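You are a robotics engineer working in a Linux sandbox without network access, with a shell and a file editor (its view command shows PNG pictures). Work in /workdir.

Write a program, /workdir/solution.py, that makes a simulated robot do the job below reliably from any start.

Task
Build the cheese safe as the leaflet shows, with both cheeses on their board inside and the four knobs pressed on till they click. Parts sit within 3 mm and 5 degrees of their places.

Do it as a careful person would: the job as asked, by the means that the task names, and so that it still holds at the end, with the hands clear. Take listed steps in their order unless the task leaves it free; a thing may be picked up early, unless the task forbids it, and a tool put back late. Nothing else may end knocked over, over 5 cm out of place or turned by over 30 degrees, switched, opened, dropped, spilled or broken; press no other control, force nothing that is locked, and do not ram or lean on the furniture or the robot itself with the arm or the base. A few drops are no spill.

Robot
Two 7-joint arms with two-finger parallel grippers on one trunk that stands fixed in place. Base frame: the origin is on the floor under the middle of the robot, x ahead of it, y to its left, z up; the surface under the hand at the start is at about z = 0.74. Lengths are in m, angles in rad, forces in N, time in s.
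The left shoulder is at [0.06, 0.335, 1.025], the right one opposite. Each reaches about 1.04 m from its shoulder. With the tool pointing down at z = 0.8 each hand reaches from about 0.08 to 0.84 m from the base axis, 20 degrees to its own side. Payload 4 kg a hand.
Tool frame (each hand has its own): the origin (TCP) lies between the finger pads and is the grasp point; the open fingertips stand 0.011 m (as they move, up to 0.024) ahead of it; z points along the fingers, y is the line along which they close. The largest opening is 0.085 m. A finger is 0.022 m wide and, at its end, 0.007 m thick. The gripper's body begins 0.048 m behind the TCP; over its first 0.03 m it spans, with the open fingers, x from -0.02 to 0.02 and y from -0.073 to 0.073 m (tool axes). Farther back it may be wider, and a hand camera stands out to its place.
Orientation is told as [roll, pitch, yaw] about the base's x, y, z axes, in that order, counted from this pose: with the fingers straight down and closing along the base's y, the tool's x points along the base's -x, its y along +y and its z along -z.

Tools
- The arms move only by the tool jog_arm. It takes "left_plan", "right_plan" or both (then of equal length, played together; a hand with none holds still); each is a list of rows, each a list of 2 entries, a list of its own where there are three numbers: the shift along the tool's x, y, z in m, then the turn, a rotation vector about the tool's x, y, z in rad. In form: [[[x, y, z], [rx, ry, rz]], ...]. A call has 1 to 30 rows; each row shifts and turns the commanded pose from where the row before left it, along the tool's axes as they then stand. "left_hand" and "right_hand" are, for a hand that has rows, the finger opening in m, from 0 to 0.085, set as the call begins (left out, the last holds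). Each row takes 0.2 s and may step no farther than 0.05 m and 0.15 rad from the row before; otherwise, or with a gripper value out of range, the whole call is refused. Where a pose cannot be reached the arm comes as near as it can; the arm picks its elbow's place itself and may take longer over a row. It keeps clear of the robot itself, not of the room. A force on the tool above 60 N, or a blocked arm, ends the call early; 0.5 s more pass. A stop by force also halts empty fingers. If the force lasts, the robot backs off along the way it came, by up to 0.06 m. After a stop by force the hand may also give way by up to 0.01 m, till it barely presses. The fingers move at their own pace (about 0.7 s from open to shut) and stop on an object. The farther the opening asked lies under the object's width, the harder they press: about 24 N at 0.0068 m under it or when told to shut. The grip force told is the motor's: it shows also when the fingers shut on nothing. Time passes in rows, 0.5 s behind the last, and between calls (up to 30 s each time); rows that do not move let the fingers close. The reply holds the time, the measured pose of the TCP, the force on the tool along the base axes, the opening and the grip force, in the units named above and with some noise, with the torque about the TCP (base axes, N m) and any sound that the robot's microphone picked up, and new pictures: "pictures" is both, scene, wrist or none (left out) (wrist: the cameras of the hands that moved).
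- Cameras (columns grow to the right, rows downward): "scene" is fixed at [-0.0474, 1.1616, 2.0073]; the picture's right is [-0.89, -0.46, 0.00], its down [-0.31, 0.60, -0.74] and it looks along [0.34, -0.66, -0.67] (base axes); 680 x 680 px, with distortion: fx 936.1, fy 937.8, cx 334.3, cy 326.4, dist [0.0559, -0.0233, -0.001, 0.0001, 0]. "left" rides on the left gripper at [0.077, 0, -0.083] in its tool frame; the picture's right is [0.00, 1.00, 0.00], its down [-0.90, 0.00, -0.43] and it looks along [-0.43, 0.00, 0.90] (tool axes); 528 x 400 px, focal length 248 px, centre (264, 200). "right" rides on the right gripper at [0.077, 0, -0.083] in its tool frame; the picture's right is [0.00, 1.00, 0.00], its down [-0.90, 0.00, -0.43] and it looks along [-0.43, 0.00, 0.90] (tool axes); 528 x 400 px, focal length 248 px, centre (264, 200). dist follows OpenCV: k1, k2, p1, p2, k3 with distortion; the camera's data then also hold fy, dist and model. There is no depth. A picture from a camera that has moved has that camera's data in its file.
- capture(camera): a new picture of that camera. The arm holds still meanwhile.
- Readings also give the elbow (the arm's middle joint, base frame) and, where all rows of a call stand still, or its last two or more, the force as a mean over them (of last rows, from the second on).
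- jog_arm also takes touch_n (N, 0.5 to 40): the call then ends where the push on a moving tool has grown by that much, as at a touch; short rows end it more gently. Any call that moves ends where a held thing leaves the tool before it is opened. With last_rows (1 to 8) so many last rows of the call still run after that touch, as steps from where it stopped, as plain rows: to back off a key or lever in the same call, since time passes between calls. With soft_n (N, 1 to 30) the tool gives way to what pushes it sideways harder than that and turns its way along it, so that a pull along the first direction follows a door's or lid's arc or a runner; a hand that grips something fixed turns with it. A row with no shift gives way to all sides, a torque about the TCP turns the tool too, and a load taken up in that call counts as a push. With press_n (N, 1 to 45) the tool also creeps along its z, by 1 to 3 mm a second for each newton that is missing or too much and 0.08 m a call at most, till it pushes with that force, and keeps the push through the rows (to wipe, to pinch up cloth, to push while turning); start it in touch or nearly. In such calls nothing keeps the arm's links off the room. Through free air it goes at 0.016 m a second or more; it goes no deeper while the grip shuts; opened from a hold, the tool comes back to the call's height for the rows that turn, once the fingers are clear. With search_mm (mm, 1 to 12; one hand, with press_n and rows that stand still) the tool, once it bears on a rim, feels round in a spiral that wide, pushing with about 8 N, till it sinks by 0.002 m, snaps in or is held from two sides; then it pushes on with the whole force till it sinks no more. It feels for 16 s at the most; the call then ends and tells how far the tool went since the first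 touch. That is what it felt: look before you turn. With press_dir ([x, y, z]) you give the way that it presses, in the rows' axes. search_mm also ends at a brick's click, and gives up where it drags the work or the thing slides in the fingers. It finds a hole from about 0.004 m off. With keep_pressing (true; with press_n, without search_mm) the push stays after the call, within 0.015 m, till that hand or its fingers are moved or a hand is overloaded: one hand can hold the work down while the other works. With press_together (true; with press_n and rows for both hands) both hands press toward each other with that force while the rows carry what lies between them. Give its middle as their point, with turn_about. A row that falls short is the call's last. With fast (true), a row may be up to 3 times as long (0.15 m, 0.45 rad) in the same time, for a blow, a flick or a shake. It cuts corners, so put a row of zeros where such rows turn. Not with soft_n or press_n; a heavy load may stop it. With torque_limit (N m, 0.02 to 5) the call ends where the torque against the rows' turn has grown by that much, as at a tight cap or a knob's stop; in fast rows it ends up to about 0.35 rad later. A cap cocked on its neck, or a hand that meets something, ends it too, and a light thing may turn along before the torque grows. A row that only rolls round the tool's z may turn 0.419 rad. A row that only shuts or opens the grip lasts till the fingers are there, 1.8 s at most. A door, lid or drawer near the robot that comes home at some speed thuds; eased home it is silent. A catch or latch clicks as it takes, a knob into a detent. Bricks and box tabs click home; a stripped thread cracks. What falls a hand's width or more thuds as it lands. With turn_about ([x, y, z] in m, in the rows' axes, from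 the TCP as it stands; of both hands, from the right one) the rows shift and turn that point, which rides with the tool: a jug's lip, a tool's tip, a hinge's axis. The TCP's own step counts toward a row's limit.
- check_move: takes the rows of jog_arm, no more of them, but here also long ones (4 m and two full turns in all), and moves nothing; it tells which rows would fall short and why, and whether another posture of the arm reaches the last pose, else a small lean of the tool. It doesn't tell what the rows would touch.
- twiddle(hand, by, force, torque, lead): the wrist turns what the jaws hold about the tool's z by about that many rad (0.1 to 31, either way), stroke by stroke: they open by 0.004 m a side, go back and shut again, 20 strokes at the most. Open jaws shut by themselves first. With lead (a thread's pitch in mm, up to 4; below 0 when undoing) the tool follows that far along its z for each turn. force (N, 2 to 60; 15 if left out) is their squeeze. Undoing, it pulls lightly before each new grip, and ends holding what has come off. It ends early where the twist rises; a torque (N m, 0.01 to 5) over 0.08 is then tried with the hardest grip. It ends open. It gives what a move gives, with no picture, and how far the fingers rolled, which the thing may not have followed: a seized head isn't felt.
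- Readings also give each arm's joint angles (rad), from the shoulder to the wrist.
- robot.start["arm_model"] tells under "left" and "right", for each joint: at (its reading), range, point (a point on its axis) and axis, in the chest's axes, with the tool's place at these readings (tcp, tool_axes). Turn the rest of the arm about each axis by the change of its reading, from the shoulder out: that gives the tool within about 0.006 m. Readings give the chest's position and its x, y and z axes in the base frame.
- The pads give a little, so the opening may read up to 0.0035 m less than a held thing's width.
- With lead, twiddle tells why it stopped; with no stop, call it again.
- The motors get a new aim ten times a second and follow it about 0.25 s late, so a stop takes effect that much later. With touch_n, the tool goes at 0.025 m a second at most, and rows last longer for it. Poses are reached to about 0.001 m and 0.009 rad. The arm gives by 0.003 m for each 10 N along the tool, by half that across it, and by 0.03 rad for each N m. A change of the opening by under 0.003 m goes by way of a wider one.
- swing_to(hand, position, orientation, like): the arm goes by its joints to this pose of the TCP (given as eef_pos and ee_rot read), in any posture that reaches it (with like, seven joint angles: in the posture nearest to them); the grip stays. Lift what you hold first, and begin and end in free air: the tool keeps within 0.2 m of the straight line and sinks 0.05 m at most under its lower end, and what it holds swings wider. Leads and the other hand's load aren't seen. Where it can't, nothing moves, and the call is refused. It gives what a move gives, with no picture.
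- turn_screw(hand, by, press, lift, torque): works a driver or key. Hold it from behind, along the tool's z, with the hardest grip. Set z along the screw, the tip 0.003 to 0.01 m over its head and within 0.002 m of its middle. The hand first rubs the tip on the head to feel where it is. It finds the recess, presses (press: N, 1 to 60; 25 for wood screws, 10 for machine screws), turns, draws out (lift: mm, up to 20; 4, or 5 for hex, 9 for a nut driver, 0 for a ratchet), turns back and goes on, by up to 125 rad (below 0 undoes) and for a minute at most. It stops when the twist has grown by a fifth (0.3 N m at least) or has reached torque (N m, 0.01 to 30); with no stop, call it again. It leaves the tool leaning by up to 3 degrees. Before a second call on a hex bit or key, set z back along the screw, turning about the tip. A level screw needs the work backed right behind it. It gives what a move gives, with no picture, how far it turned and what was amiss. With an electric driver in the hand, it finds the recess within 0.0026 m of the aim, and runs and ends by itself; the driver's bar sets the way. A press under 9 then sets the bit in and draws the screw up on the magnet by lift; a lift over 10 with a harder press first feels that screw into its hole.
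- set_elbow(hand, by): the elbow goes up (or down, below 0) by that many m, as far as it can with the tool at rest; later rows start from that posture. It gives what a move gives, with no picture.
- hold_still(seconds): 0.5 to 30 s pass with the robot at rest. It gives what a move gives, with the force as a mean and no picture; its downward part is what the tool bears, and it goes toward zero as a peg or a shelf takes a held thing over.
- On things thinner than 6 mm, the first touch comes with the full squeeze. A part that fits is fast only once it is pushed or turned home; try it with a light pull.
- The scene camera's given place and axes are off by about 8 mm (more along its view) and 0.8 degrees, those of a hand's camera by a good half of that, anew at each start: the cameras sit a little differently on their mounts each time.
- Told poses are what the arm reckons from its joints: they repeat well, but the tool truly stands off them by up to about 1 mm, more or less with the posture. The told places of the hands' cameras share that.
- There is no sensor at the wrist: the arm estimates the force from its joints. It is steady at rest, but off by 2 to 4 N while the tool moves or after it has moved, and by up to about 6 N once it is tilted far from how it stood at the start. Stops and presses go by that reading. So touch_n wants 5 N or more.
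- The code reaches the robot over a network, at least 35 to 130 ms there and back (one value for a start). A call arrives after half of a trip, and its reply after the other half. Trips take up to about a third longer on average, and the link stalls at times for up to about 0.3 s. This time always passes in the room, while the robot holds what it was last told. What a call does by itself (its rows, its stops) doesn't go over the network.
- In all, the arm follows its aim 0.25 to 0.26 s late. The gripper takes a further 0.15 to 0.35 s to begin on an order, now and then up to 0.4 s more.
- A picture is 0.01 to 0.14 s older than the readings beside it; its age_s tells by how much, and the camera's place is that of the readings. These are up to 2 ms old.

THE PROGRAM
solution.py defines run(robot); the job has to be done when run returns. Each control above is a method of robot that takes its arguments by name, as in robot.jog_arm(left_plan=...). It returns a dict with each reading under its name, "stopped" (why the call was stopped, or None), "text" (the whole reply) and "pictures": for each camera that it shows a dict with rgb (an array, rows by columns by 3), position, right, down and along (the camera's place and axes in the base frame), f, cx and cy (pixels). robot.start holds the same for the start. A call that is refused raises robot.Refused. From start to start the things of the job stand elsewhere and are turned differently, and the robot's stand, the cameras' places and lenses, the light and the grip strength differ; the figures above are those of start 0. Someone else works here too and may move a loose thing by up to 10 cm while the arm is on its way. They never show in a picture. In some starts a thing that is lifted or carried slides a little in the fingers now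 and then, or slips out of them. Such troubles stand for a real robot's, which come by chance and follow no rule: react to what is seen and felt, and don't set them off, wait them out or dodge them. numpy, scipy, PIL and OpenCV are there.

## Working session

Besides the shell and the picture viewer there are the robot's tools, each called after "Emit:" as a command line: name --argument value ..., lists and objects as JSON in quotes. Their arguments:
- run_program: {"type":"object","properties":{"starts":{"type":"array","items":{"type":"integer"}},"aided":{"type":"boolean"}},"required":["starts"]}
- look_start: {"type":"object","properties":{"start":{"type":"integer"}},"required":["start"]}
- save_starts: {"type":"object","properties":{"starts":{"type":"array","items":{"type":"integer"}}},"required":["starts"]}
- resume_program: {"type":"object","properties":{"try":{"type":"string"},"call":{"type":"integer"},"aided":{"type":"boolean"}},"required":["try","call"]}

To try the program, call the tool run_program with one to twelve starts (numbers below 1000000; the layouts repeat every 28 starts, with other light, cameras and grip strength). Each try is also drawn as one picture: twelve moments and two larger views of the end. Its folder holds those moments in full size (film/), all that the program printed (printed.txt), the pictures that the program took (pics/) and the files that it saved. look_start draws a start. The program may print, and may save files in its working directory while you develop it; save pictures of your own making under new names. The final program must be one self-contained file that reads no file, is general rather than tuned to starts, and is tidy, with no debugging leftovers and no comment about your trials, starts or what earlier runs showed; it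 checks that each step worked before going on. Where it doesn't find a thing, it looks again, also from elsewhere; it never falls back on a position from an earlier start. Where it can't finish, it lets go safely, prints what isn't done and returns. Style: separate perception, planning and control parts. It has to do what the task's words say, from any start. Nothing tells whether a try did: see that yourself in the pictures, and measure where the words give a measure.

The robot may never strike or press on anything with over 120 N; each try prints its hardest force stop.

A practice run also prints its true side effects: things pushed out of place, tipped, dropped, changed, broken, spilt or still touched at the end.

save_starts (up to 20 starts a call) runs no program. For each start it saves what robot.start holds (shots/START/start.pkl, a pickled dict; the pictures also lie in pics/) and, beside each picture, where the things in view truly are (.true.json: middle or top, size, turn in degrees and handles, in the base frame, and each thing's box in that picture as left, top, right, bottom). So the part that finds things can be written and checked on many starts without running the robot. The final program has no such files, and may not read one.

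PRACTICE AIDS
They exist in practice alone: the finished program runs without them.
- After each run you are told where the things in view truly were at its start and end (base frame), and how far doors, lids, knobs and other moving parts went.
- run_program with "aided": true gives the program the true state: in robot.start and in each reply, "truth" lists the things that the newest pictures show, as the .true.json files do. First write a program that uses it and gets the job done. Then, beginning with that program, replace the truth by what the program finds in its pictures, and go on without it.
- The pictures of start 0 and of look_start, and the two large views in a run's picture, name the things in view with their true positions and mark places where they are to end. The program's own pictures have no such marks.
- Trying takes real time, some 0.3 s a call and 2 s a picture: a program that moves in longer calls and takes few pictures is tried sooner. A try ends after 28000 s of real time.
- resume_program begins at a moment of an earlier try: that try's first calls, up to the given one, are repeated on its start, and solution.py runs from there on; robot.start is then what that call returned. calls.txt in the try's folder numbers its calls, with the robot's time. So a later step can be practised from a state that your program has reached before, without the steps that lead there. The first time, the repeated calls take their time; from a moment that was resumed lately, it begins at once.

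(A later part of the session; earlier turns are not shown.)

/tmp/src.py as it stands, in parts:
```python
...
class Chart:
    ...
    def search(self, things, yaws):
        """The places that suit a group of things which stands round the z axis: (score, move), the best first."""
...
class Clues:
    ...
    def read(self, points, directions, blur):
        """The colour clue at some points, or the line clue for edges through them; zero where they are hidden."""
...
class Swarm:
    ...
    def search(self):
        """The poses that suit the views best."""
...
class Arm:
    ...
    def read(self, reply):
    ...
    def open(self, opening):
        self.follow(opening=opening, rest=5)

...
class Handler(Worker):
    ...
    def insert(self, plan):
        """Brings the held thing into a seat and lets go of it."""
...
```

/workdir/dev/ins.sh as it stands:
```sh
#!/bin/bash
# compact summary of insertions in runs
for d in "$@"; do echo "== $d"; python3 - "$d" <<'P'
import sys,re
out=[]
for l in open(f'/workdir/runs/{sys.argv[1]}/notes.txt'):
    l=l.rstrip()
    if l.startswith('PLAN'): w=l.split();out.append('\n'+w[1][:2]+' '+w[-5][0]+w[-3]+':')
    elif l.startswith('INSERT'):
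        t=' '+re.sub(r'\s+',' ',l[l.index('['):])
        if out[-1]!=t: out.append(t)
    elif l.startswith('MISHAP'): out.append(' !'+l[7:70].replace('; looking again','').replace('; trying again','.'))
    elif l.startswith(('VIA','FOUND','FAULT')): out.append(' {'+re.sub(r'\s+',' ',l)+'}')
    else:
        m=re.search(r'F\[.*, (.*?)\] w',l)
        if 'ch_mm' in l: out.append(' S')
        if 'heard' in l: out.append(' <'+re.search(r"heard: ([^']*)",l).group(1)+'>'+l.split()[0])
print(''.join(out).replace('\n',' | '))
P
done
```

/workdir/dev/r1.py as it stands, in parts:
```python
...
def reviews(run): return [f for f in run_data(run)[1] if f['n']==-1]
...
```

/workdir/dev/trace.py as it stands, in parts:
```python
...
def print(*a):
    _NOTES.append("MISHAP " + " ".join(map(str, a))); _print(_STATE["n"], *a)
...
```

```bash
cd /workdir/dev; for s in 155 156 159 160 162; do ./ins.sh 029_start$s | sed 's/.* | po [^|]*| \(sh\)/\1/' | cut -c1-2600; done
```

```text
== 029_start155
sh r0: {FAULT drop at 4/13} <thud>148 !the short panel fell out of the fingers {FOUND short panel True [ 0.64 -0.214 0.784] tilt 15 fallen True holder None} | sh l-15: {VIA base [ 0.619 -0.135 0.769] tilt 0.0 giver right pitch 0 cost 0.21h12 pinch 0 at [ 0.52 -0.16 0.94]} [ 0.4 -1. -0. ] | sh r0: [-0.4 -0.1 0.5] | lo r0: [-0.4 0.4 0.7] | lo r0: [ 0.2 -0.2 1.2] | ro l0: {FAULT slide 10 -0.13} [ 0.7 -0.1 1.5] !the roof can't be put in {FOUND roof True [0.71 0.2 0.761] tilt 0 fallen False holder None} | ro l0: [ 0.5 -0.7 1.2] | kn l5: <snap>318 [ 1.1 -0.7 2.1] | kn l15: <snap>331 [-0.4 -0.6 2.4] | kn l0: {FAULT drop at 24/28} <thud, thud, thud, thud>341 !the knob fell out of the fingers <thud, thud, thud>342 {FOUND knob False [ 0.46 -0.075 0.752] tilt 0 fallen False holder None} {FOUND knob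 True [ 0.588 -0.086 0.776] tilt 88 fallen True holder None} {FOUND knob True [ 0.588 -0.087 0.777] tilt 88 fallen True holder None} | kn l20: <snap>401 [-0.9 -0.2 0.9] !no knob can be brought to its place {FOUND knob False [ 0.588 -0.087 0.777] tilt 88 fallen True holder None} {FOUND knob True [ 0.562 -0.083 0.775] tilt 85 fallen True holder None} !no knob can be brought to its place {FOUND knob True [ 0.563 -0.085 0.776] tilt 85 fallen True holder None} !no knob can be brought to its place {FOUND knob True [ 0.565 -0.086 0.775] tilt 85 fallen True holder None} !no knob can be brought to its place {FOUND knob True [ 0.539 -0.136 0.894] tilt 80 fallen True holder None} {FOUND knob True [ 0.555 -0.188 0.794] tilt 89 fallen True holder None} {FOUND knob False [ 0.555 -0.188 0.794] tilt 89 fallen True holder None} {FOUND knob False [ 0.555 -0.188 0.794] tilt 89 fallen True holder None} {FOUND knob True [ 0.497 -0.063 0.753] tilt 177 fallen True holder None} {FOUND knob True [ 0.497 -0.064 0.753] tilt 177 fallen True holder None} !no knob can be brought to its place {FOUND knob True [ 0.497 -0.065 0.753] tilt 177 fallen True holder None} !no knob can be brought to its place {FOUND knob False [ 0.497 -0.065 0.753] tilt 177 fallen True holder None} {FOUND knob True [ 0.517 -0.082 0.775] tilt 88 fallen True holder None} !no knob can be brought to its place {FOUND knob True [ 0.517 -0.084 0.776] tilt 88 fallen True holder None} !no knob can be brought to its place {FOUND knob True [ 0.589 -0.085 0.782] tilt 79 fallen True holder None} {FOUND knob True [ 0.461 -0.076 0.881] tilt 0 fallen False holder base} {FOUND knob False [ 0.461 -0.076 0.881] tilt 0 fallen False holder base} {FOUND knob False [ 0.461 -0.075 0.88 ] tilt 0 fallen False holder base} {FOUND knob True [ 0.544 -0.202
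== 029_start156
sh r0: [1.2 0.3 0.9] | sh r0: [0.4 0.5 0.5] | lo r0: {FAULT drop at 6/14} <thud>164 !the long panel fell out of the fingers {FOUND long panel True [ 0.617 -0.292 0.758] tilt 68 fallen True holder None} | lo l45: {VIA base [ 0.6 -0.236 0.769] tilt 0.0 giver right pitch 0 cost 1.27h5 pinch -1 at [0.57 0.1 0.86]} !the long panel slipped out {FOUND long panel True [ 0.616 -0.293 0.758] tilt 68 fallen True holder None} | lo l45: {VIA base [ 0.6 -0.236 0.769] tilt 0.0 giver right pitch 0 cost 1.29h5 pinch -1 at [0.6 0.11 0.84]} !the long panel slipped out {FOUND long panel True [ 0.617 -0.297 0.758] tilt 70 fallen True holder None} | lo l45: {VIA base [ 0.6 -0.236 0.769] tilt 0.0 giver right pitch 0 cost 1.21h5 pinch -1 at [0.6 0.11 0.84]} !the long panel slipped out {FOUND long panel True [ 0.617 -0.297 0.758] tilt 71 fallen True holder None} | lo l45: {VIA base [ 0.6 -0.236 0.769] tilt 0.0 giver right pitch 0 cost 1.22h5 pinch -1 at [0.57 0.1 0.86]} !the long panel slipped out {FOUND long panel True [ 0.616 -0.3 0.758] tilt 70 fallen True holder None} | lo l45: {VIA base [ 0.6 -0.236 0.769] tilt 0.0 giver right pitch 0 cost 1.28h5 pinch -1 at [0.57 0.1 0.86]} !the long panel slipped out {FOUND long panel True [ 0.615 -0.301 0.757] tilt 71 fallen True holder None} | lo l45: {VIA base [ 0.6 -0.236 0.769] tilt 0.0 giver right pitch 0 cost 1.31h5 pinch -1 at [0.57 0.1 0.86]} !the long panel slipped out {FOUND long panel True [ 0.614 -0.302 0.757] tilt 74 fallen True holder None} {FOUND knob True [0.692 0.245 0.753] tilt 0 fallen False holder None} | lo l45: {VIA base [ 0.6 -0.236 0.769] tilt 0.0 giver right pitch 0 cost 1.36h5 pinch -1 at [0.6 0.11 0.84]} !the fingers missed the long panel {FOUND long panel True [ 0.615 -0.3 0.755] tilt 75 fallen True holder None}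 | lo l45: {VIA base [ 0.6 -0.236 0.769] tilt 0.0 giver right pitch -90 cost 1.48h25 pinch 1 at [0.53 0.08 0.83]} !the long panel caught on a post. !the long panel can't be put in {FOUND long panel True [ 0.603 -0.237 0.879] tilt 21 fallen True holder None} !giving up on a long panel !not in place: long panel, long panel, roof, knob, knob, knob, k
== 029_start159
sh r0: [ 0.7 -0.2 0.8] | sh r0: {FAULT slide 15 0.09} [-0. -0.1 0.5] | lo r0: {FAULT drop at 22/28} !the long panel fell out of the fingers {FOUND long panel True [0.619 0.025 0.756] tilt 83 fallen True holder None} {FOUND long panel True [0.618 0.024 0.756] tilt 83 fallen True holder None} | lo r0: {VIA base [ 0.616 -0.15 0.769] tilt 0.0 giver left pitch 0 cost 0.97h5 pinch -1 at [0.54 0.14 0.83]} !the fingers missed the long panel {FOUND long panel True [0.621 0.028 0.756] tilt 74 fallen True holder None} | lo r0: {VIA base [ 0.616 -0.15 0.769] tilt 0.0 giver left pitch 0 cost 1.21h5 pinch -1 at [0.56 0.14 0.84]} !the fingers missed the long panel {FOUND long panel True [0.618 0.023 0.756] tilt 80 fallen True holder None} | lo r0: {VIA base [ 0.616 -0.15 0.769] tilt 0.0 giver left pitch 0 cost 1.05h5 pinch 1 at [0.54 0.14 0.83]} !the fingers missed the long panel {FOUND long panel True [0.616 0.021 0.757] tilt 72 fallen True holder None} | lo r0: {VIA base [ 0.616 -0.149 0.77 ] tilt 0.0 giver left pitch 0 cost 1.34h5 pinch 1 at [0.56 0.14 0.84]} !the fingers missed the long panel {FOUND long panel True [0.617 0.02 0.757] tilt 73 fallen True holder None} | lo r0: {VIA base [ 0.616 -0.149 0.769] tilt 0.0 giver left pitch 0 cost 1.48h5 pinch 1 at [0.52 0.14 0.83]} !the fingers missed the long panel {FOUND long panel True [0.614 0.021 0.756] tilt 83 fallen True holder None} | lo r0: {VIA base [ 0.616 -0.15 0.769]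 tilt 0.0 giver left pitch 0 cost 1.28h5 pinch -1 at [0.54 0.14 0.83]} !the fingers missed the long panel {FOUND long panel True [0.618 0.025 0.756] tilt 83 fallen True holder None} | lo r0: {VIA base [ 0.616 -0.149 0.77 ] tilt 0.0 giver left pitch 0 cost 1.35h5 pinch 1 at [0.54 0.14 0.83]} !the fingers missed the long panel {FOUND long panel True [0.615 0.022 0.756] tilt 76 fallen True holder None} | lo r0: {VIA base [ 0.616 -0.15 0.769] tilt 0.0 giver left pitch 0 cost 1.48h5 pinch -1 at [0.52 0.14 0.83]} !the fingers missed the long panel {FOUND long panel True [0.613 0.023 0.756] tilt 82 fallen True holder None} !giving up on a long panel !not in place: long panel, long panel, roof, knob, knob, knob, k
== 029_start160
sh r0: [-0.1 0.3 0.9] | sh r0: {FAULT drop at 17/22} <thud>137 !the short panel fell out of the fingers {FOUND short panel True [ 0.54 -0.084 0.762] tilt 90 fallen True holder None} | sh r0: {VIA base [ 0.562 -0.123 0.769] tilt 0.0 giver left pitch 0 cost 1.30h5 pinch 1 at [0.61 0.14 0.81]} [0.4 0.2 0.8] | lo r0: [0.6 0.4 0.5] | lo r0: {FAULT slide 7 -0.04} [0.6 0.3 2. ] | ro r0: [0.3 0.2 0.9] | kn r25: <snap>256 [ 0.5 0.5 -0.7] | kn l5: <snap>273 [ 1. -0.8 1.8] | kn l25: {FAULT drop at 9/27} !the knob fell out of the fingers {FOUND knob False [ 0.714 -0.087 0.753] tilt 0 fallen False holder None} {FOUND knob False [ 0.714 -0.087 0.753] tilt 0 fallen False holder None} {FOUND knob False [ 0.714 -0.087 0.753] tilt 0 fallen False holder None} !not found: knob !not in place: knob, knob
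== 029_start162
sh r0: [1. 0.4 1.7] | sh r0: {FAULT slide 7 0.10} [1.2 0.3 1.4] | lo r0: [0.1 1.7 1.4] | lo r0: {FAULT drop at 7/16} !the long panel fell out of the fingers {FOUND long panel True [ 0.628 -0.158 0.778] tilt 30 fallen True holder None} !^^^^^^^^^^^^^^^^^^
```

```bash
cd /workdir/dev; cat q1.py; cat r2.py; grep -n -A22 "FAULT drop" ../runs/029_start155/notes.txt | tail -26 | cut -c1-220; grep -A14 "FAULT drop" ../runs/029_start160/notes.txt | tail -16 | cut -c1-220; python q1.py 029_start160 283 335 knob | cut -c1-250 | head -30
```

```text
from util import *
import sys
L=load_log(sys.argv[1]);a,b=int(sys.argv[2]),int(sys.argv[3]);keys=sys.argv[4:]
for e in L:
    if a<=e[3]<=b and isinstance(e[2],dict) and e[2].get('truth') and e[2].get('pictures'):
        tr=e[2]['truth'];tr=tr['things'] if isinstance(tr,dict) else tr
        print(e[3],' | '.join(f"{t['name'].split()[0][:5]} {np.round(np.array(t['centre'])*1e3).astype(int).tolist()} y{t['yaw']:.0f} t{t['tilt']}" for t in tr if any(k in t['name'] for k in keys)))
# crops round a point in the views of a review:  r2.py run:firstview:x,y,z ...
from r1 import *
ims=[];lab=[]
for arg in sys.argv[1:]:
    run,n,at=arg.split(':');run='026_start'+run if '_' not in run else run;at=np.array(eval(at))
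    f=[f for f in reviews(run) if f['ns'][0]==int(n)][-1];B,views,T=restore(run,f)
    vs=sorted([v for v in views if v.shows(at[None])[0]],key=lambda v:np.linalg.norm(v.eye-at))[:3]
    for v in vs+[None]*(3-len(vs)):
        if v is None: ims.append(np.zeros((10,10,3),np.uint8));lab.append('');continue
        c=np.clip(v.project(at).astype(int),100,v.size-100);ims.append(v.rgb[c[1]-100:c[1]+100,c[0]-100:c[0]+100].astype(np.uint8));lab.append(run[-3:])
show(ims,cols=6,scale=1.3,labels=lab)
367-     fit short panel+0 v1 0.72/80 d[ 0.3 -0.7  0.3] r[3. 4. 0.]
368-     fit short panel+0 v1 0.76/80 d[-0.4 -0.7  0.5] r[11. 11.  2.]
--
815:FAULT drop at 24/28
816-340 jog l t1084 r25 p[0.472, -0.022, 0.9353] F[0.4, -0.3, 0.1] w0.0216 g42.8 q3 0.12   
817-341 jog l t1085 r4 p[0.4604, -0.0763, 0.9471] F[1.9, -0.7, 0.5] w0.0432 g0.1 q3 0.09 _hand=0.043  ['heard: thud, thud, thud, thud']
818-MISHAP the knob fell out of the fingers; looking again
819-342 jog l t1086 r3 p[0.4602, -0.0763, 0.9883] F[-0.4, 0.2, 1.2] w0.0432 g0.1 q3 0.08   ['heard: thud, thud, thud']
820-343 swi l t1091 r0 p[0.3599, 0.5594, 1.08] F[-0.1, 1.0, 0.9] w0.0436 g0.2 q3 0.01   
821-344 jog r t1095 r16 p[0.4987, -0.0432, 1.0815] F[-0.6, -0.7, -0.9] w0.0853 g0.1 q3 -0.46 _hand=0.085  
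822-345 jog r t1102 r5 p[0.4992, -0.0433, 0.9304] F[-0.5, -0.3, -1.3] w0.0853 g0.0 q3 -0.46 uch_n=12 wrist  
823-346 jog r t1103 r3 p[0.4993, -0.0432, 0.9909] F[-0.6, -0.9, -2.2] w0.0853 g0.0 q3 -0.47   
824-347 swi r t1107 r0 p[0.4989, -0.1072, 0.9889] F[-0.9, 0.4, -1.0] w0.0853 g0.0 q3 -0.01   
825-348 jog r t1108 r4 p[0.4989, -0.1072, 0.9889] F[-0.6, 0.5, -0.7] w0.0853 g0.0 q3 -0.01 _hand=0.085  
826-349 jog r t1112 r3 p[0.4988, -0.1073, 0.9293] F[-0.1, -0.5, -0.7] w0.0853 g0.1 q3 -0.01 uch_n=12 wrist  
827-350 jog r t1117 r25 p[0.428, -0.0371, 0.9512] F[-0.5, -1.7, -1.1] w0.0853 g0.0 q3 -0.74 _hand=0.085  
828-351 jog r t1119 r2 p[0.4281, -0.0369, 0.9278] F[-0.1, -0.7, -1.2] w0.0853 g0.1 q3 -0.72 uch_n=12 wrist  
829-352 jog r t1120 r4 p[0.4278, -0.0371, 0.9889] F[0.4, -0.1, -0.5] w0.0853 g0.0 q3 -0.76   
830-353 swi r t1133 r0 p[0.4282, -0.1138, 0.9891] F[-0.1, 0.6, -1.0] w0.0853 g0.2 q3 0.03   
831-354 jog r t1134 r4 p[0.4282, -0.1138, 0.9891] F[-0.2, 0.9, -1.3] w0.0853 g0.1 q3 0.03 _hand=0.085  
832-355 jog r t1137 r3 p[0.428, -0.1136, 0.9295] F[-1.0, -1.3, -0.5] w0.0853 g0.1 q3 0.00 uch_n=12 wrist  
833-FOUND knob False [ 0.46  -0.075  0.752] tilt 0 fallen False holder None
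834-356 jog r t1150 r3 p[0.4283, -0.1133, 0.9895] F[-0.6, -0.5, -1.6] w0.0853 g0.0 q3 0.01   
835-357 swi r t1158 r0 p[0.3598, -0.56, 1.0798] F[-0.4, -1.0, -0.8] w0.0853 g0.2 q3 0.01   
836-358 swi l t1162 r0 p[0.62, 0.2097, 1.1193] F[-0.4, 0.2, -0.4] w0.0432 g0.2 q3 -0.03   
837-359 jog l t1162 r1 p[0.6198, 0.2102, 1.1197] F[-0.8, 0.5, -0.2] w0.0436 g0.0 q3 -0.03 wrist  
--
FAULT drop at 9/27
284 jog l t848 r10 p[0.7487, -0.0214, 0.8422] F[-2.6, -0.7, 0.0] w0.0224 g19.4 q3 -0.09   
285 jog l t850 r5 p[0.7098, -0.0829, 0.8899] F[-1.3, -1.4, 0.5] w0.0431 g0.1 q3 -0.13 _hand=0.043  
MISHAP the knob fell out of the fingers; looking again
286 jog l t852 r6 p[0.7104, -0.0832, 0.9903] F[-1.6, -1.1, 0.3] w0.0431 g0.0 q3 -0.13   
287 swi l t856 r0 p[0.3591, 0.5601, 1.0801] F[-1.1, -1.3, 1.3] w0.0431 g0.1 q3 0.05   
288 jog r t861 r19 p[0.7539, -0.0554, 1.08] F[-0.3, 0.0, -2.2] w0.0847 g0.1 q3 -0.31 _hand=0.085  
289 jog r t868 r5 p[0.755, -0.0569, 0.9293] F[-0.6, -0.4, -0.8] w0.0847 g0.1 q3 -0.28 uch_n=12 wrist  
290 jog r t871 r15 p[0.7542, -0.1207, 0.9524] F[-1.0, -0.2, -1.3] w0.0847 g0.0 q3 -0.19 _hand=0.085  
291 jog r t873 r2 p[0.7543, -0.1213, 0.9293] F[0.4, -0.3, -2.6] w0.0847 g0.1 q3 -0.18 uch_n=12 wrist  
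292 jog r t879 r26 p[0.6845, -0.0503, 0.9524] F[-0.4, -0.8, -1.0] w0.0847 g0.1 q3 -0.44 _hand=0.085  
293 jog r t880 r2 p[0.6843, -0.0502, 0.9434] F[-0.7, 0.0, -1.4] w0.0847 g0.1 q3 -0.44 uch_n=12 wrist  
294 jog r t881 r3 p[0.6839, -0.0494, 0.9902] F[-0.8, -1.0, -2.6] w0.0847 g0.0 q3 -0.45   
295 swi r t895 r0 p[0.6826, -0.1249, 0.9898] F[0.1, -1.5, -1.4] w0.0847 g0.0 q3 0.05   
296 jog r t896 r3 p[0.6826, -0.1249, 0.9897] F[-0.2, -1.2, -0.9] w0.0847 g0.1 q3 0.05 _hand=0.085  
289 woode [841, 304, 753] y-89 t0 | woode [687, -237, 882] y-131 t0 | woode [708, -195, 751] y79 t90
291 woode [841, 304, 753] y-89 t0 | woode [687, -237, 882] y-131 t0 | woode [708, -195, 751] y79 t90
293 woode [841, 304, 753] y-89 t0 | woode [687, -237, 882] y-131 t0 | woode [708, -195, 751] y79 t90 | woode [612, -96, 882] y112 t0
297 woode [841, 304, 753] y-89 t0 | woode [687, -237, 882] y-131 t0 | woode [708, -195, 751] y79 t90 | woode [612, -96, 882] y112 t0
301 woode [841, 304, 753] y-89 t0 | woode [687, -237, 882] y-131 t0 | woode [708, -195, 751] y79 t90
303 woode [841, 304, 753] y-89 t0 | woode [687, -237, 882] y-131 t0 | woode [708, -195, 751] y79 t90 | woode [612, -96, 882] y112 t0
305 woode [841, 304, 753] y-89 t0 | woode [687, -237, 882] y-131 t0 | woode [708, -195, 751] y79 t90
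307 woode [841, 304, 753] y-89 t0 | woode [687, -237, 882] y-131 t0 | woode [708, -195, 751] y79 t90 | woode [612, -96, 882] y112 t0
310 woode [841, 304, 753] y-89 t0 | woode [687, -237, 882] y-131 t0 | woode [708, -195, 751] y79 t90 | woode [612, -96, 882] y112 t0
312 woode [841, 304, 753] y-89 t0 | woode [687, -237, 882] y-131 t0 | woode [708, -195, 751] y79 t90 | woode [612, -96, 882] y112 t0
314 woode [841, 304, 753] y-89 t0 | woode [687, -237, 882] y-131 t0 | woode [708, -195, 751] y79 t90 | woode [612, -96, 882] y112 t0
316 woode [841, 304, 753] y-89 t0 | woode [687, -237, 882] y-131 t0 | woode [708, -195, 751] y79 t90 | woode [612, -96, 882] y112 t0
319 woode [841, 304, 753] y-89 t0 | woode [687, -237, 882] y-131 t0 | woode [708, -195, 751] y79 t90 | woode [612, -96, 882] y112 t0
321 woode [841, 304, 753] y-89 t0 | woode [687, -237, 882] y-131 t0 | woode [708, -195, 751] y79 t90 | woode [612, -96, 882] y112 t0
323 woode [841, 304, 753] y-89 t0 | woode [687, -237, 882] y-131 t0 | woode [708, -195, 751] y79 t90
325 woode [841, 304, 753] y-89 t0 | woode [687, -237, 882] y-131 t0 | woode [708, -195, 751] y79 t90 | woode [612, -96, 882] y112 t0
328 woode [841, 304, 753] y-89 t0 | woode [687, -237, 882] y-131 t0 | woode [708, -195, 751] y79 t90 | woode [612, -96, 882] y112 t0
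330 woode [841, 304, 753] y-89 t0 | woode [687, -237, 882] y-131 t0 | woode [708, -195, 751] y79 t90 | woode [612, -96, 882] y112 t0
332 woode [841, 304, 753] y-89 t0 | woode [687, -237, 882] y-131 t0 | woode [708, -195, 751] y79 t90 | woode [612, -96, 882] y112 t0
334 woode [841, 304, 753] y-89 t0 | woode [687, -237, 882] y-131 t0 | woode [708, -195, 751] y79 t90 | woode [612, -96, 882] y112 t0
```

View /workdir/runs/029_start160/film.png

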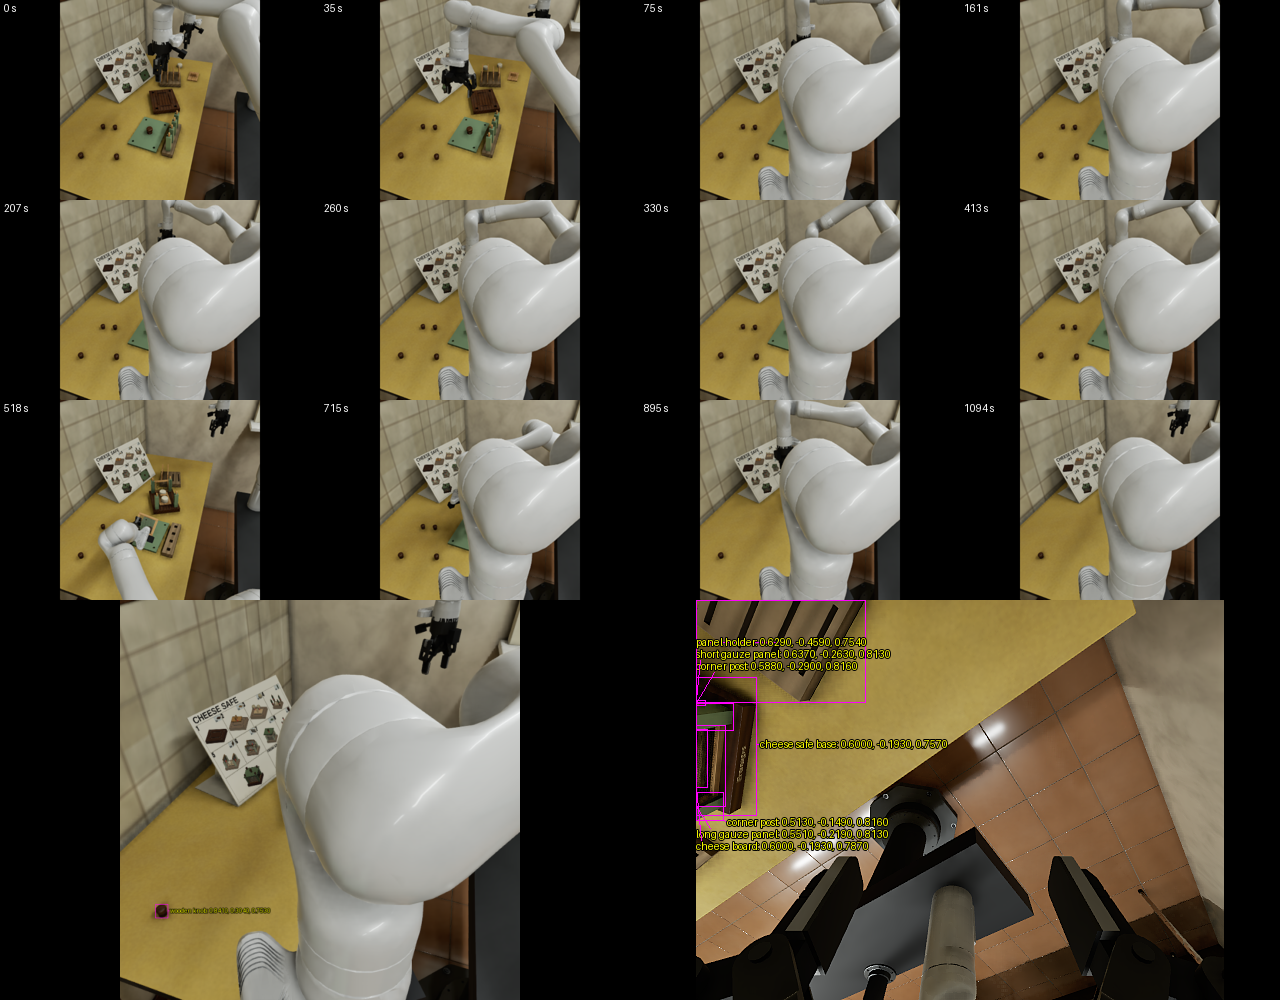

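```bash
cd /workdir/dev; python - <<'EOF'
import sys;sys.path.insert(0,'/workdir/dev')
from r1 import *
for s in (156,159,160,162): print(s,[(f['ns'][0],len(f['ns'])) for f in reviews(f'029_start{s}')])
EOF
python r2.py 029_start160:289:0.708,-0.195,0.751 029_start162:241:0.627,-0.161,0.777 2>&1 | tail -1
```

```text
156 [(166, 4), (189, 4), (210, 4), (231, 4), (243, 8), (271, 4), (292, 4), (313, 4), (325, 8), (353, 4), (402, 4)]
159 [(181, 4), (194, 4), (215, 4), (236, 4), (257, 4), (268, 8), (298, 4), (319, 4), (341, 4), (352, 8), (382, 4), (404, 4)]
160 [(139, 4), (289, 4), (301, 8), (301, 16)]
162 [(45, 4), (63, 4), (240, 4)]
IndexError: list index out of range
```

```bash
cd /workdir/dev; python r2.py 029_start160:289:0.708,-0.195,0.751 029_start162:240:0.627,-0.161,0.777 029_start156:166:0.617,-0.292,0.758 029_start159:194:0.617,0.024,0.756; OMP_NUM_THREADS=1 python r1.py 029_start160:289 029_start160:301
```

```text
29_160:289 v4 knob [0.44 1.0 3mm t78/90] [0.24 0.7 11mm t92/90] [0.19 -0.1 20mm t93/90] 6s
29_160:301 v8 knob [0.61 0.1 1mm t89/90] [0.21 -2.5 201mm t0/90] [0.06 -2.8 340mm t0/90] 9s
```

View /workdir/dev/a.png

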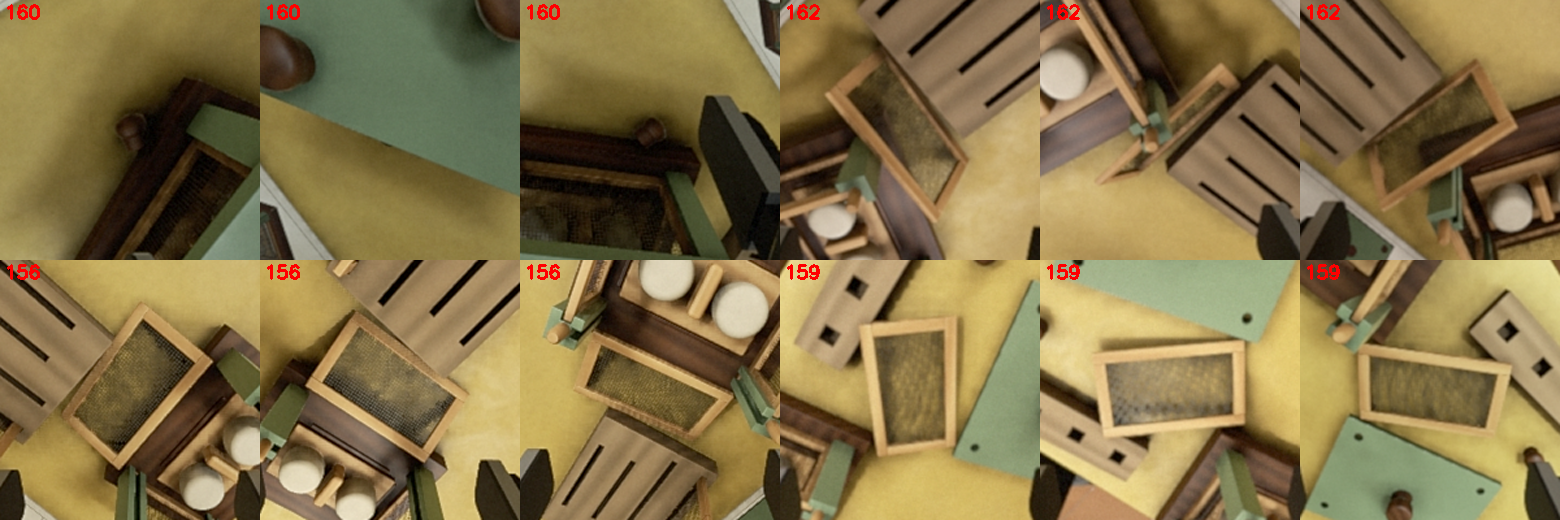

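```bash
cd /workdir/dev; cat > pin.py <<'EOF'
# list the rescue picks of panels
import sys,re,glob
for f in sorted(glob.glob(f'/workdir/runs/{sys.argv[1]}*/notes.txt')):
    L=open(f).read().split('\n');found=''
    for i,l in enumerate(L):
        if l.startswith('FOUND') and 'panel' in l: found=re.search(r'\[.*tilt \d+',l).group(0)
        if l.startswith('VIA') and 'giver' in l and 'panel' in L[i-1]:
            out=[];seen=False
            for m in L[i+1:i+60]:
                if m.startswith(('MISHAP','INSERT')): out.append(m[:40]);break
                w=re.search(r'^(\d+) .*p\[.*?, .*?, (.*?)\] F\[.*?, .*?, (.*?)\] w(\S+) g(\S+)',m)
                if w and ('uch_n=5' in m or '_hand=0 ' in m+' '): seen=True
                if w and seen and len(out)<4: out.append(f"{w.group(1) if not out else ''} z{float(w.group(2))*1e3:.1f} F{w.group(3)} w{float(w.group(4))*1e3:.1f} g{w.group(5)}{' T' if 'TOUCH' in m else ''}")
            print(f.split('/')[3][9:],re.sub(r'\s+',' ',found),re.search(r'giver (\w).*pitch (\S+).*(h\d+) pinch (\S+)',l).groups(),'|'.join(out))
EOF
python pin.py 029
```

```text
152 [ 0.565 -0.314 0.771] tilt 90 ('r', '0', 'h5', '1') 235 z792.6 F-0.3 w18.1 g0.0| z792.8 F-1.4 w8.9 g0.1| z792.8 F-1.1 w0.0 g28.3| z792.7 F0.3 w18.1 g0.1|MISHAP the fingers missed the long panel
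152 [ 0.563 -0.314 0.771] tilt 90 ('r', '0', 'h5', '1') 256 z793.5 F2.0 w18.9 g0.0| z796.5 F-0.7 w8.1 g0.1| z796.5 F-0.8 w8.1 g0.0| z796.8 F-0.7 w0.0 g24.7|MISHAP the fingers missed the long panel
152 [ 0.565 -0.311 0.771] tilt 90 ('r', '0', 'h5', '-1') 279 z793.7 F2.1 w17.8 g0.0| z794.3 F4.4 w11.1 g17.5| z794.2 F4.1 w11.1 g32.5| z815.7 F-1.4 w11.1 g32.6
153 [ 0.47 -0.323 0.742] tilt 90 ('l', '0', 'h5', '-1') 151 z766.6 F4.1 w18.0 g0.3| z767.2 F3.4 w11.2 g13.9| z767.1 F3.4 w11.2 g27.8| z788.4 F-0.1 w11.2 g27.8
154 [ 0.608 -0.113 0.743] tilt 90 ('r', '0', 'h5', '1') 219 z766.0 F2.4 w18.4 g0.1| z766.3 F4.5 w11.1 g14.2| z766.3 F2.9 w11.1 g27.5| z788.4 F-0.7 w11.1 g27.8
155 [ 0.64 -0.214 0.784] tilt 15 ('r', '0', 'h12', '0') 165 z828.8 F-0.2 w5.8 g40.8| z852.6 F-1.0 w5.8 g40.8| z1069.0 F-1.7 w5.8 g40.9| z1069.1 F-3.1 w5.8 g40.3
156 [ 0.617 -0.292 0.758] tilt 68 ('r', '0', 'h5', '-1') 181 z794.7 F0.4 w18.4 g0.1| z795.3 F3.4 w11.2 g13.8| z795.3 F2.4 w11.2 g26.1| z811.4 F-3.6 w0.0 g22.3|MISHAP the long panel slipped out; looki
156 [ 0.616 -0.293 0.758] tilt 68 ('r', '0', 'h5', '-1') 202 z794.7 F1.7 w17.6 g0.1| z795.0 F0.5 w11.2 g8.5| z794.8 F1.0 w11.2 g24.3| z811.7 F-2.5 w0.0 g22.9|MISHAP the long panel slipped out; looki
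156 [ 0.617 -0.297 0.758] tilt 70 ('r', '0', 'h5', '-1') 223 z793.6 F0.9 w18.0 g0.3| z794.0 F1.6 w11.2 g6.9| z794.1 F0.5 w11.2 g23.9| z810.8 F-2.3 w0.0 g22.6|MISHAP the long panel slipped out; looki
156 [ 0.617 -0.297 0.758] tilt 71 ('r', '0', 'h5', '-1') 263 z793.3 F2.1 w18.4 g0.1| z794.0 F2.6 w11.2 g13.3| z793.7 F3.6 w11.2 g25.2| z813.3 F-3.4 w0.8 g0.1|MISHAP the long panel slipped out; looki
156 [ 0.616 -0.3 0.758] tilt 70 ('r', '0', 'h5', '-1') 284 z792.8 F0.5 w18.8 g0.0| z793.6 F-0.1 w11.2 g8.7| z793.5 F1.4 w11.2 g24.0| z805.6 F-2.4 w0.8 g2.1|MISHAP the long panel slipped out; looki
156 [ 0.615 -0.301 0.757] tilt 71 ('r', '0', 'h5', '-1') 305 z792.7 F1.8 w18.0 g0.0| z792.2 F-0.4 w11.2 g13.4| z792.2 F-0.9 w11.2 g26.4| z811.0 F-4.1 w0.4 g0.1|MISHAP the long panel slipped out; looki
156 [ 0.614 -0.302 0.757] tilt 74 ('r', '0', 'h5', '-1') 345 z791.3 F2.7 w18.0 g0.3| z792.3 F2.3 w8.4 g1.0| z792.2 F2.2 w0.0 g22.4| z792.3 F-3.8 w18.0 g0.2|MISHAP the fingers missed the long panel
156 [ 0.615 -0.3 0.755] tilt 75 ('r', '-90', 'h25', '1') 366 z772.1 F-2.8 w18.0 g0.1| z772.2 F-3.1 w11.2 g7.2| z772.2 F-2.7 w11.2 g24.1| z797.1 F-4.4 w11.2 g24.2
158 [ 0.623 -0.218 0.791] tilt 50 ('r', '-25', 'h12', '0') 162 z829.0 F-0.5 w6.0 g22.2| z847.6 F1.3 w6.0 g22.2| z866.2 F-1.7 w6.0 g22.1| z866.0 F0.1 w6.0 g22.6|MISHAP the left arm refused a move: it f
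158 [ 0.434 -0.11 0.743] tilt 90 ('l', '0', 'h5', '1') 211 z766.0 F1.2 w18.0 g0.6 T| z768.7 F1.0 w5.6 g1.0| z768.8 F4.5 w0.0 g14.3| z769.0 F-0.8 w18.0 g0.1|MISHAP the fingers missed the short pane
158 [ 0.435 -0.106 0.743] tilt 90 ('l', '0', 'h5', '-1') 236 z766.0 F0.2 w18.0 g0.0 T| z766.7 F3.3 w11.2 g6.3| z766.8 F3.2 w11.2 g24.3| z790.8 F-3.8 w11.2 g23.5
158 [ 0.644 -0.002 0.828] tilt 87 ('r', '-90', 'h25', '0') 305 z879.5 F1.2 w5.6 g22.6| z904.1 F-0.6 w5.6 g22.5| z871.8 F-0.4 w5.6 g21.7| z885.9 F-1.7 w5.6 g22.1
158 [ 0.58 -0.074 0.766] tilt 85 ('l', '0', 'h5', '-1') 369 z774.6 F1.8 w18.0 g0.0| z775.6 F2.1 w11.2 g6.8| z775.6 F1.7 w11.2 g23.7| z796.1 F-3.5 w11.2 g23.4|MISHAP the long panel fell out of the fi
158 [ 0.584 -0.006 0.815] tilt 26 ('l', '25', 'h12', '0') 392 z858.9 F-2.2 w6.0 g22.7| z883.7 F-2.2 w6.0 g23.2| z896.1 F-4.9 w6.0 g23.3| z896.1 F-5.2 w6.0 g22.9
159 [0.618 0.024 0.756] tilt 83 ('l', '0', 'h5', '-1') 207 z771.3 F0.2 w18.0 g0.0| z770.8 F0.3 w8.0 g0.5| z771.9 F3.0 w0.0 g33.6| z770.9 F-0.4 w18.0 g0.1|MISHAP the fingers missed the long panel
159 [0.621 0.028 0.756] tilt 74 ('l', '0', 'h5', '-1') 228 z767.5 F0.5 w17.5 g0.1 T| z768.3 F0.2 w7.3 g0.0| z767.7 F0.5 w0.0 g34.4| z767.8 F0.1 w18.0 g0.1|MISHAP the fingers missed the long panel
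159 [0.618 0.023 0.756] tilt 80 ('l', '0', 'h5', '1') 249 z769.5 F0.8 w18.7 g0.8| z770.3 F2.6 w7.3 g0.6| z770.6 F3.5 w0.0 g31.3| z770.7 F0.2 w18.0 g0.0|MISHAP the fingers missed the long panel
159 [0.616 0.021 0.757] tilt 72 ('l', '0', 'h5', '1') 290 z768.1 F0.8 w18.5 g0.1 T| z768.1 F0.0 w8.8 g0.0| z768.2 F0.5 w0.0 g35.2| z768.3 F-0.2 w18.0 g0.0|MISHAP the fingers missed the long panel
159 [0.617 0.02 0.757] tilt 73 ('l', '0', 'h5', '1') 311 z789.5 F2.4 w17.5 g0.0| z789.9 F2.8 w7.5 g1.0| z791.0 F4.7 w0.0 g33.8| z791.2 F0.5 w18.0 g0.0|MISHAP the fingers missed the long panel
159 [0.614 0.021 0.756] tilt 83 ('l', '0', 'h5', '-1') 333 z771.9 F-0.3 w18.5 g0.0| z770.9 F-0.4 w8.8 g0.0| z772.4 F2.3 w0.0 g35.6| z772.1 F0.9 w18.0 g0.8|MISHAP the fingers missed the long panel
159 [0.618 0.025 0.756] tilt 83 ('l', '0', 'h5', '1') 374 z771.0 F0.4 w18.0 g0.0| z771.0 F0.6 w8.5 g0.0| z771.7 F1.8 w0.0 g33.7| z770.6 F-0.4 w18.0 g0.2|MISHAP the fingers missed the long panel
159 [0.615 0.022 0.756] tilt 76 ('l', '0', 'h5', '-1') 395 z789.4 F2.3 w18.5 g0.1| z791.1 F0.3 w8.0 g0.0| z1080.4 F2.6 w85.3 g0.1| z791.4 F1.3 w0.0 g33.5|MISHAP the fingers missed the long panel
160 [ 0.54 -0.084 0.762] tilt 90 ('l', '0', 'h5', '1') 154 z774.4 F1.5 w18.1 g0.0 T| z775.2 F2.5 w11.2 g5.6| z775.2 F3.0 w11.2 g16.9| z798.7 F-0.9 w11.2 g17.2
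161 [ 0.598 -0.408 0.772] tilt 90 ('r', '0', 'h5', '1') 211 z794.1 F1.9 w18.1 g0.0 T| z796.7 F6.7 w6.5 g2.1| z796.7 F7.5 w0.0 g17.3| z796.9 F0.8 w18.1 g0.1|MISHAP the fingers missed the long panel
161 [ 0.601 -0.408 0.772] tilt 90 ('r', '0', 'h5', '-1') 233 z793.9 F1.0 w18.1 g0.0| z794.3 F3.0 w11.2 g12.1| z794.3 F3.2 w11.2 g24.3| z817.7 F-0.6 w11.2 g24.6|MISHAP the long panel fell out of the fi
163 [ 0.526 -0.38 0.812] tilt 0 ('r', '0', 'h12', '0') 147 z857.4 F1.6 w5.5 g39.9| z882.5 F0.9 w5.5 g39.4| z939.9 F1.8 w5.5 g39.6| z984.6 F2.3 w26.1 g0.1|MISHAP the short panel fell out of the f
163 [ 0.381 -0.3 0.742] tilt 90 ('l', '0', 'h5', '1') 181 z765.9 F1.2 w18.0 g0.1 T| z768.6 F3.3 w8.1 g0.1| z768.9 F4.3 w0.0 g31.9| z767.8 F4.2 w18.0 g0.1|MISHAP the fingers missed the short pane
163 [ 0.39 -0.31 0.742] tilt 90 ('r', '0', 'h5', '1') 204 z765.5 F0.6 w18.3 g0.3 T| z766.4 F2.2 w11.3 g13.2| z766.4 F3.4 w11.3 g37.6| z789.8 F0.5 w11.3 g37.6
```

```bash
cd /workdir/dev; cat exp/pinch3.py; cat ../runs/028_start14/printed.txt | head -30; grep -n -B3 -A14 "^179 \|^203 " ../runs/029_start163/notes.txt | cut -c1-200 | sed -n 1,44p
```

```text
def run(robot):
    class R:
        Refused = robot.Refused; start = robot.start; last = robot.start
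        def __getattr__(s, name):
            def call(**k): s.last = getattr(robot, name)(**k); return s.last
            return call
    r = R(); b = Builder(r); b.survey(b.bench.discover); H = b.bench.height
    rng = np.random.default_rng(int(robot.start['pictures']['left']['rgb'].sum()))
    name = ('short panel', 'long panel')[rng.random() < 0.35]; key = name.split()[0]
    arm = b.arms[1]; thing = min(b.bench.named(name), key=lambda t: t.centre[0]); pts = b.planner.points()[:, :2]
    spots = np.array(list(itertools.product(np.arange(0.44, 0.7, 0.01), np.arange(-0.72, -0.1, 0.01))))
    room = np.minimum(cKDTree(pts).query(spots)[0], list(map(b.bench.margin, spots))); spot = np.r_[spots[room.argmax()], H]; print(spot, room.max())
    plan = b.planner.transfer([arm], [thing], Seat(name, None, upright(*spot)), HANDLING[name].grips); b.take(plan)
    end = shifted(plan.seat.spun(plan.spin) @ inverse(b.load.hold), 0.012 * Z); end = shifted(end, -0.02 * end[:3, 1] * -1); b.travel(end)
    arm.follow(turned(end, 0.25 * end[:3, 0], end[:3, 3])); arm.follow(opening=0.085, rest=5); b.load = None; arm.lift(0.1); arm.follow(hand_pose(spot + 0.15 * Z, yaw_of(arm.tool @ np.diag([1, -1, -1, 1]))), look=True)
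    def truth():
        tr = r.last['truth']; tr = tr['things'] if isinstance(tr, dict) else tr
        return min((t for t in tr if key in t['name']), key=lambda t: np.linalg.norm(t['centre'] - arm.tool[:3, 3]))
    print(name, truth()['centre'], truth()['tilt'])
    for roll, off, shut, press in VARIANTS:
        t = truth(); c = np.array(t['centre']); yaw = t['yaw'] * DEG
        if t['tilt'] != 90: print('tilt', t['tilt']); break
        now = yaw_of(arm.tool @ np.diag([1, -1, -1, 1])); yaw += np.pi * (abs(wrapped(yaw - now)) > np.pi / 2)
        side = 1 if (turn(yaw * Z) @ -Y) @ (c - spot) < 0 else -1
        far = c + side * (0.038 + off * MM) * (turn(yaw * Z) @ -Y)
        def down(z):
            tip = np.array([far[0], far[1], H + z]); return turned(hand_pose(tip + 0.0239 * Z, yaw), side * roll * DEG * (turn(yaw * Z) @ X), tip)
        arm.follow(down(0.03), opening=0.018); arm.follow(down(0.008)); arm.follow(down(-0.004), touch_n=5, rest=3); z0 = arm.tool[2, 3]; f0 = arm.force[2]
        if press: arm.follow(shifted(arm.aim, press * MM * Z))
        arm.follow(opening=shut * MM, rest=6); z1, w1, g1 = arm.tool[2, 3], arm.opening, arm.squeeze
        low = arm.aim; out = f"roll {roll} off {off} shut {shut} up {press}: tip {(z0 - 0.7639) * 1e3:.1f} F{f0} -> {(z1 - z0) * 1e3:+.1f} w{w1 * 1e3:.1f} g{g1}"
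        if arm.holds(0.012):
            arm.follow(shifted(low, 0.025 * Z), pace=0.008, rest=2); up = shifted(low, 0.11 * Z)
            arm.follow(up, turned(up, side * 0.8 * (turn(yaw * Z) @ X), up[:3, 3]), turned(up, 0.6 * (turn(yaw * Z) @ Y), up[:3, 3]), up, shifted(low, 0.03 * Z), look=True)
            out += f" | w{arm.opening * 1e3:.1f} g{arm.squeeze} z{truth()['centre'][2]} t{truth()['tilt']}"
            arm.follow(shifted(low, 0.002 * Z), pace=0.008)
        print(out)
        arm.follow(opening=0.02, rest=4); arm.lift(0.06, look=True)
VARIANTS = [(7, 0, 0, 0), (7, 0, 9, 0), (7, -1.5, 9, 0), (7, 1.5, 9, 0), (4, 0, 9, 0), (10, 0, 9, 0), (7, 0, 8, 0), (7, 0, 10, 0), (7, 0, 9, -1), (7, 0, 9, 0.5), (4, 0, 10, 0), (7, 1.5, 0, 0)]
[ 0.66       -0.5         0.74092005] 0.15584460089189314
short panel [0.649, -0.543, 0.743] 90
roll 7 off 0 shut 0 up 0: tip 2.5 F1.1 -> +0.8 w11.2 g24.3 | w11.2 g24.5 z0.871 t67
roll 7 off 0 shut 9 up 0: tip 2.6 F4.0 -> +0.7 w11.2 g11.2 | w11.2 g10.9 z0.872 t67
roll 7 off -1.5 shut 9 up 0: tip 2.6 F3.2 -> +0.6 w11.2 g10.8 | w11.2 g10.9 z0.87 t67
roll 7 off 1.5 shut 9 up 0: tip 2.4 F3.7 -> +0.5 w11.2 g11.2 | w11.2 g10.7 z0.872 t67
roll 4 off 0 shut 9 up 0: tip 3.4 F3.0 -> +0.3 w10.9 g11.5 | w11.2 g11.3 z0.87 t67
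roll 10 off 0 shut 9 up 0: tip 2.6 F2.3 -> +0.2 w11.2 g11.8 | w11.2 g11.7 z0.872 t67
roll 7 off 0 shut 8 up 0: tip 2.5 F3.3 -> +0.5 w11.2 g11.1 | w11.2 g11.3 z0.87 t67
roll 7 off 0 shut 10 up 0: tip 2.6 F3.1 -> +0.5 w11.2 g2.4 | w11.2 g2.4 z0.87 t67
roll 7 off 0 shut 9 up -1: tip 2.7 F2.5 -> +0.4 w11.2 g11.6 | w11.2 g10.9 z0.871 t67
roll 7 off 0 shut 9 up 0.5: tip 2.6 F2.2 -> +0.6 w11.2 g11.8 | w11.2 g11.8 z0.872 t66
roll 4 off 0 shut 10 up 0: tip 3.3 F3.8 -> +0.4 w11.2 g1.5 | w10.4 g0.0 z0.743 t90
roll 7 off 1.5 shut 0 up 0: tip 2.6 F4.0 -> +0.4 w11.2 g24.4 | w11.2 g25.1 z0.872 t66
386-178 jog l t584 r8 p[0.3519, -0.2652, 0.8006] F[0.5, -0.4, 0.9] w0.018 g0.1 q3 -0.74 uch_n=12 wrist  
387-     fit short panel+0 v1 0.79/166 d[-0.4 -0.3  0.7] r[ 2. -2. 13.]
388-     fit short panel+0 v1 0.80/166 d[-0.5  0.3  0.9] r[ 6. -3. 17.]
389:179 jog l t585 r1 p[0.3541, -0.268, 0.7814] F[0.1, 0.1, 0.3] w0.018 g0.2 q3 -0.72   
390-180 jog l t586 r2 p[0.3548, -0.2694, 0.7716] F[-0.4, 0.2, 0.5] w0.018 g0.0 q3 -0.71 uch_n=10 wrist  
391-     fit short panel+0 v1 0.79/159 d[-0.1  0.1 -0.3] r[ 3.  2. -0.]
392-     fit short panel+0 v1 0.79/159 d[-0.2  0.7 -0.3] r[9. 3. 2.]
393-181 jog l t587 r4 p[0.3552, -0.27, 0.7659] F[-0.3, 0.3, 1.2] w0.018 g0.1 q3 -0.71 uch_n=5 stopped in row 3 (left hand): TOUCH 
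394-182 jog l t589 r5 p[0.3551, -0.2707, 0.7686] F[-1.4, 0.3, 3.3] w0.0081 g0.1 q3 -0.71 _hand=0.008  
395-183 jog l t592 r6 p[0.355, -0.2709, 0.7689] F[-1.3, -1.0, 4.3] w0.0 g31.9 q3 -0.71 _hand=0  
396-184 jog l t594 r5 p[0.3556, -0.2702, 0.7678] F[0.1, 1.3, 4.2] w0.018 g0.1 q3 -0.71 _hand=0.018  
397-185 jog l t595 r3 p[0.351, -0.2658, 0.8155] F[0.4, -0.5, 1.0] w0.018 g0.1 q3 -0.73   
398-MISHAP the fingers missed the short panel; looking again
399-186 jog l t597 r9 p[0.3499, -0.2653, 0.9889] F[0.0, -0.1, 0.5] w0.018 g0.1 q3 -0.77   
400-187 swi l t602 r0 p[0.3602, 0.5603, 1.0804] F[1.7, -0.2, 0.4] w0.018 g0.0 q3 0.04   
401-188 jog r t605 r12 p[0.4201, -0.268, 1.0792] F[-0.6, 0.8, 0.6] w0.0853 g0.1 q3 -0.43 _hand=0.085  
402-189 jog r t611 r5 p[0.4195, -0.2686, 0.9543] F[1.5, -1.2, 1.3] w0.0853 g0.0 q3 -0.41 uch_n=12 wrist  
403-190 jog r t612 r2 p[0.4201, -0.2689, 0.9897] F[1.9, -0.9, 2.1] w0.0853 g0.1 q3 -0.41   
--
418-     fit short panel+0 v1 0.81/168 d[-0.1  0.2  0.7] r[-2.  1.  7.]
419-     fit short panel+0 v1 0.82/168 d[ 0.1 -0.6  0.9] r[-11.  -1.  11.]
420-202 jog r t664 r1 p[0.418, -0.3409, 0.7806] F[0.1, -0.4, 2.5] w0.0183 g0.1 q3 -0.34   
421:203 jog r t666 r2 p[0.4176, -0.3402, 0.7717] F[-0.5, -1.8, 0.5] w0.0183 g0.0 q3 -0.33 uch_n=10 wrist  
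422-     fit short panel+0 v1 0.76/158 d[ 0.2 -0.1  0.2] r[-1. -1. -4.]
423-     fit short panel+0 v1 0.75/158 d[ 0.3 -0.6  0.2] r[-8. -2. -4.]
424-204 jog r t667 r4 p[0.4165, -0.3399, 0.7655] F[-0.5, -2.0, 0.6] w0.0183 g0.3 q3 -0.32 uch_n=5 stopped in row 2 (right hand): TOUCH 
425-205 jog r t669 r5 p[0.4165, -0.34, 0.7664] F[0.2, -2.0, 2.2] w0.0113 g13.2 q3 -0.33 _hand=0.008  
426-206 jog r t671 r6 p[0.4166, -0.3401, 0.7664] F[0.2, -2.4, 3.4] w0.0113 g37.6 q3 -0.33 _hand=0  
427-207 jog r t672 r6 p[0.4193, -0.3427, 0.7898] F[2.1, -0.9, 0.5] w0.0113 g37.6 q3 -0.35   
428-208 jog r t679 r30 p[0.6024, 0.0247, 0.8866] F[1.7, -1.0, 0.6] w0.0113 g37.6 q3 -0.60   
429-209 jog r t680 r5 p[0.6349, 0.0911, 0.8521] F[1.7, 0.2, -2.9] w0.0113 g37.7 q3 -0.63   
430-210 jog r t682 r2 p[0.6349, 0.0911, 0.8525] F[1.5, -0.2, -3.3] w0.0113 g37.4 q3 -0.62 uch_n=12 wrist  
431-     TRUE [2. 1. 5.] tilt 59
432-     fit short panel+0 v1 0.77/141 d[ 0.  -1.3  0. ] r[-115.   -1.    8.]
433-     HOLD d[ 0.3 -1.1  1.3] r[-115.   -0.    8.]
434-211 jog r t683 r2 p[0.6368, 0.0907, 0.8515] F[1.1, -0.5, -2.4] w0.0113 g37.3 q3 -0.68   
435-212 swi l t687 r0 p[0.5499, 0.2006, 0.9479] F[-0.6, -0.8, 0.1] w0.018 g0.1 q3 -0.01   
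```

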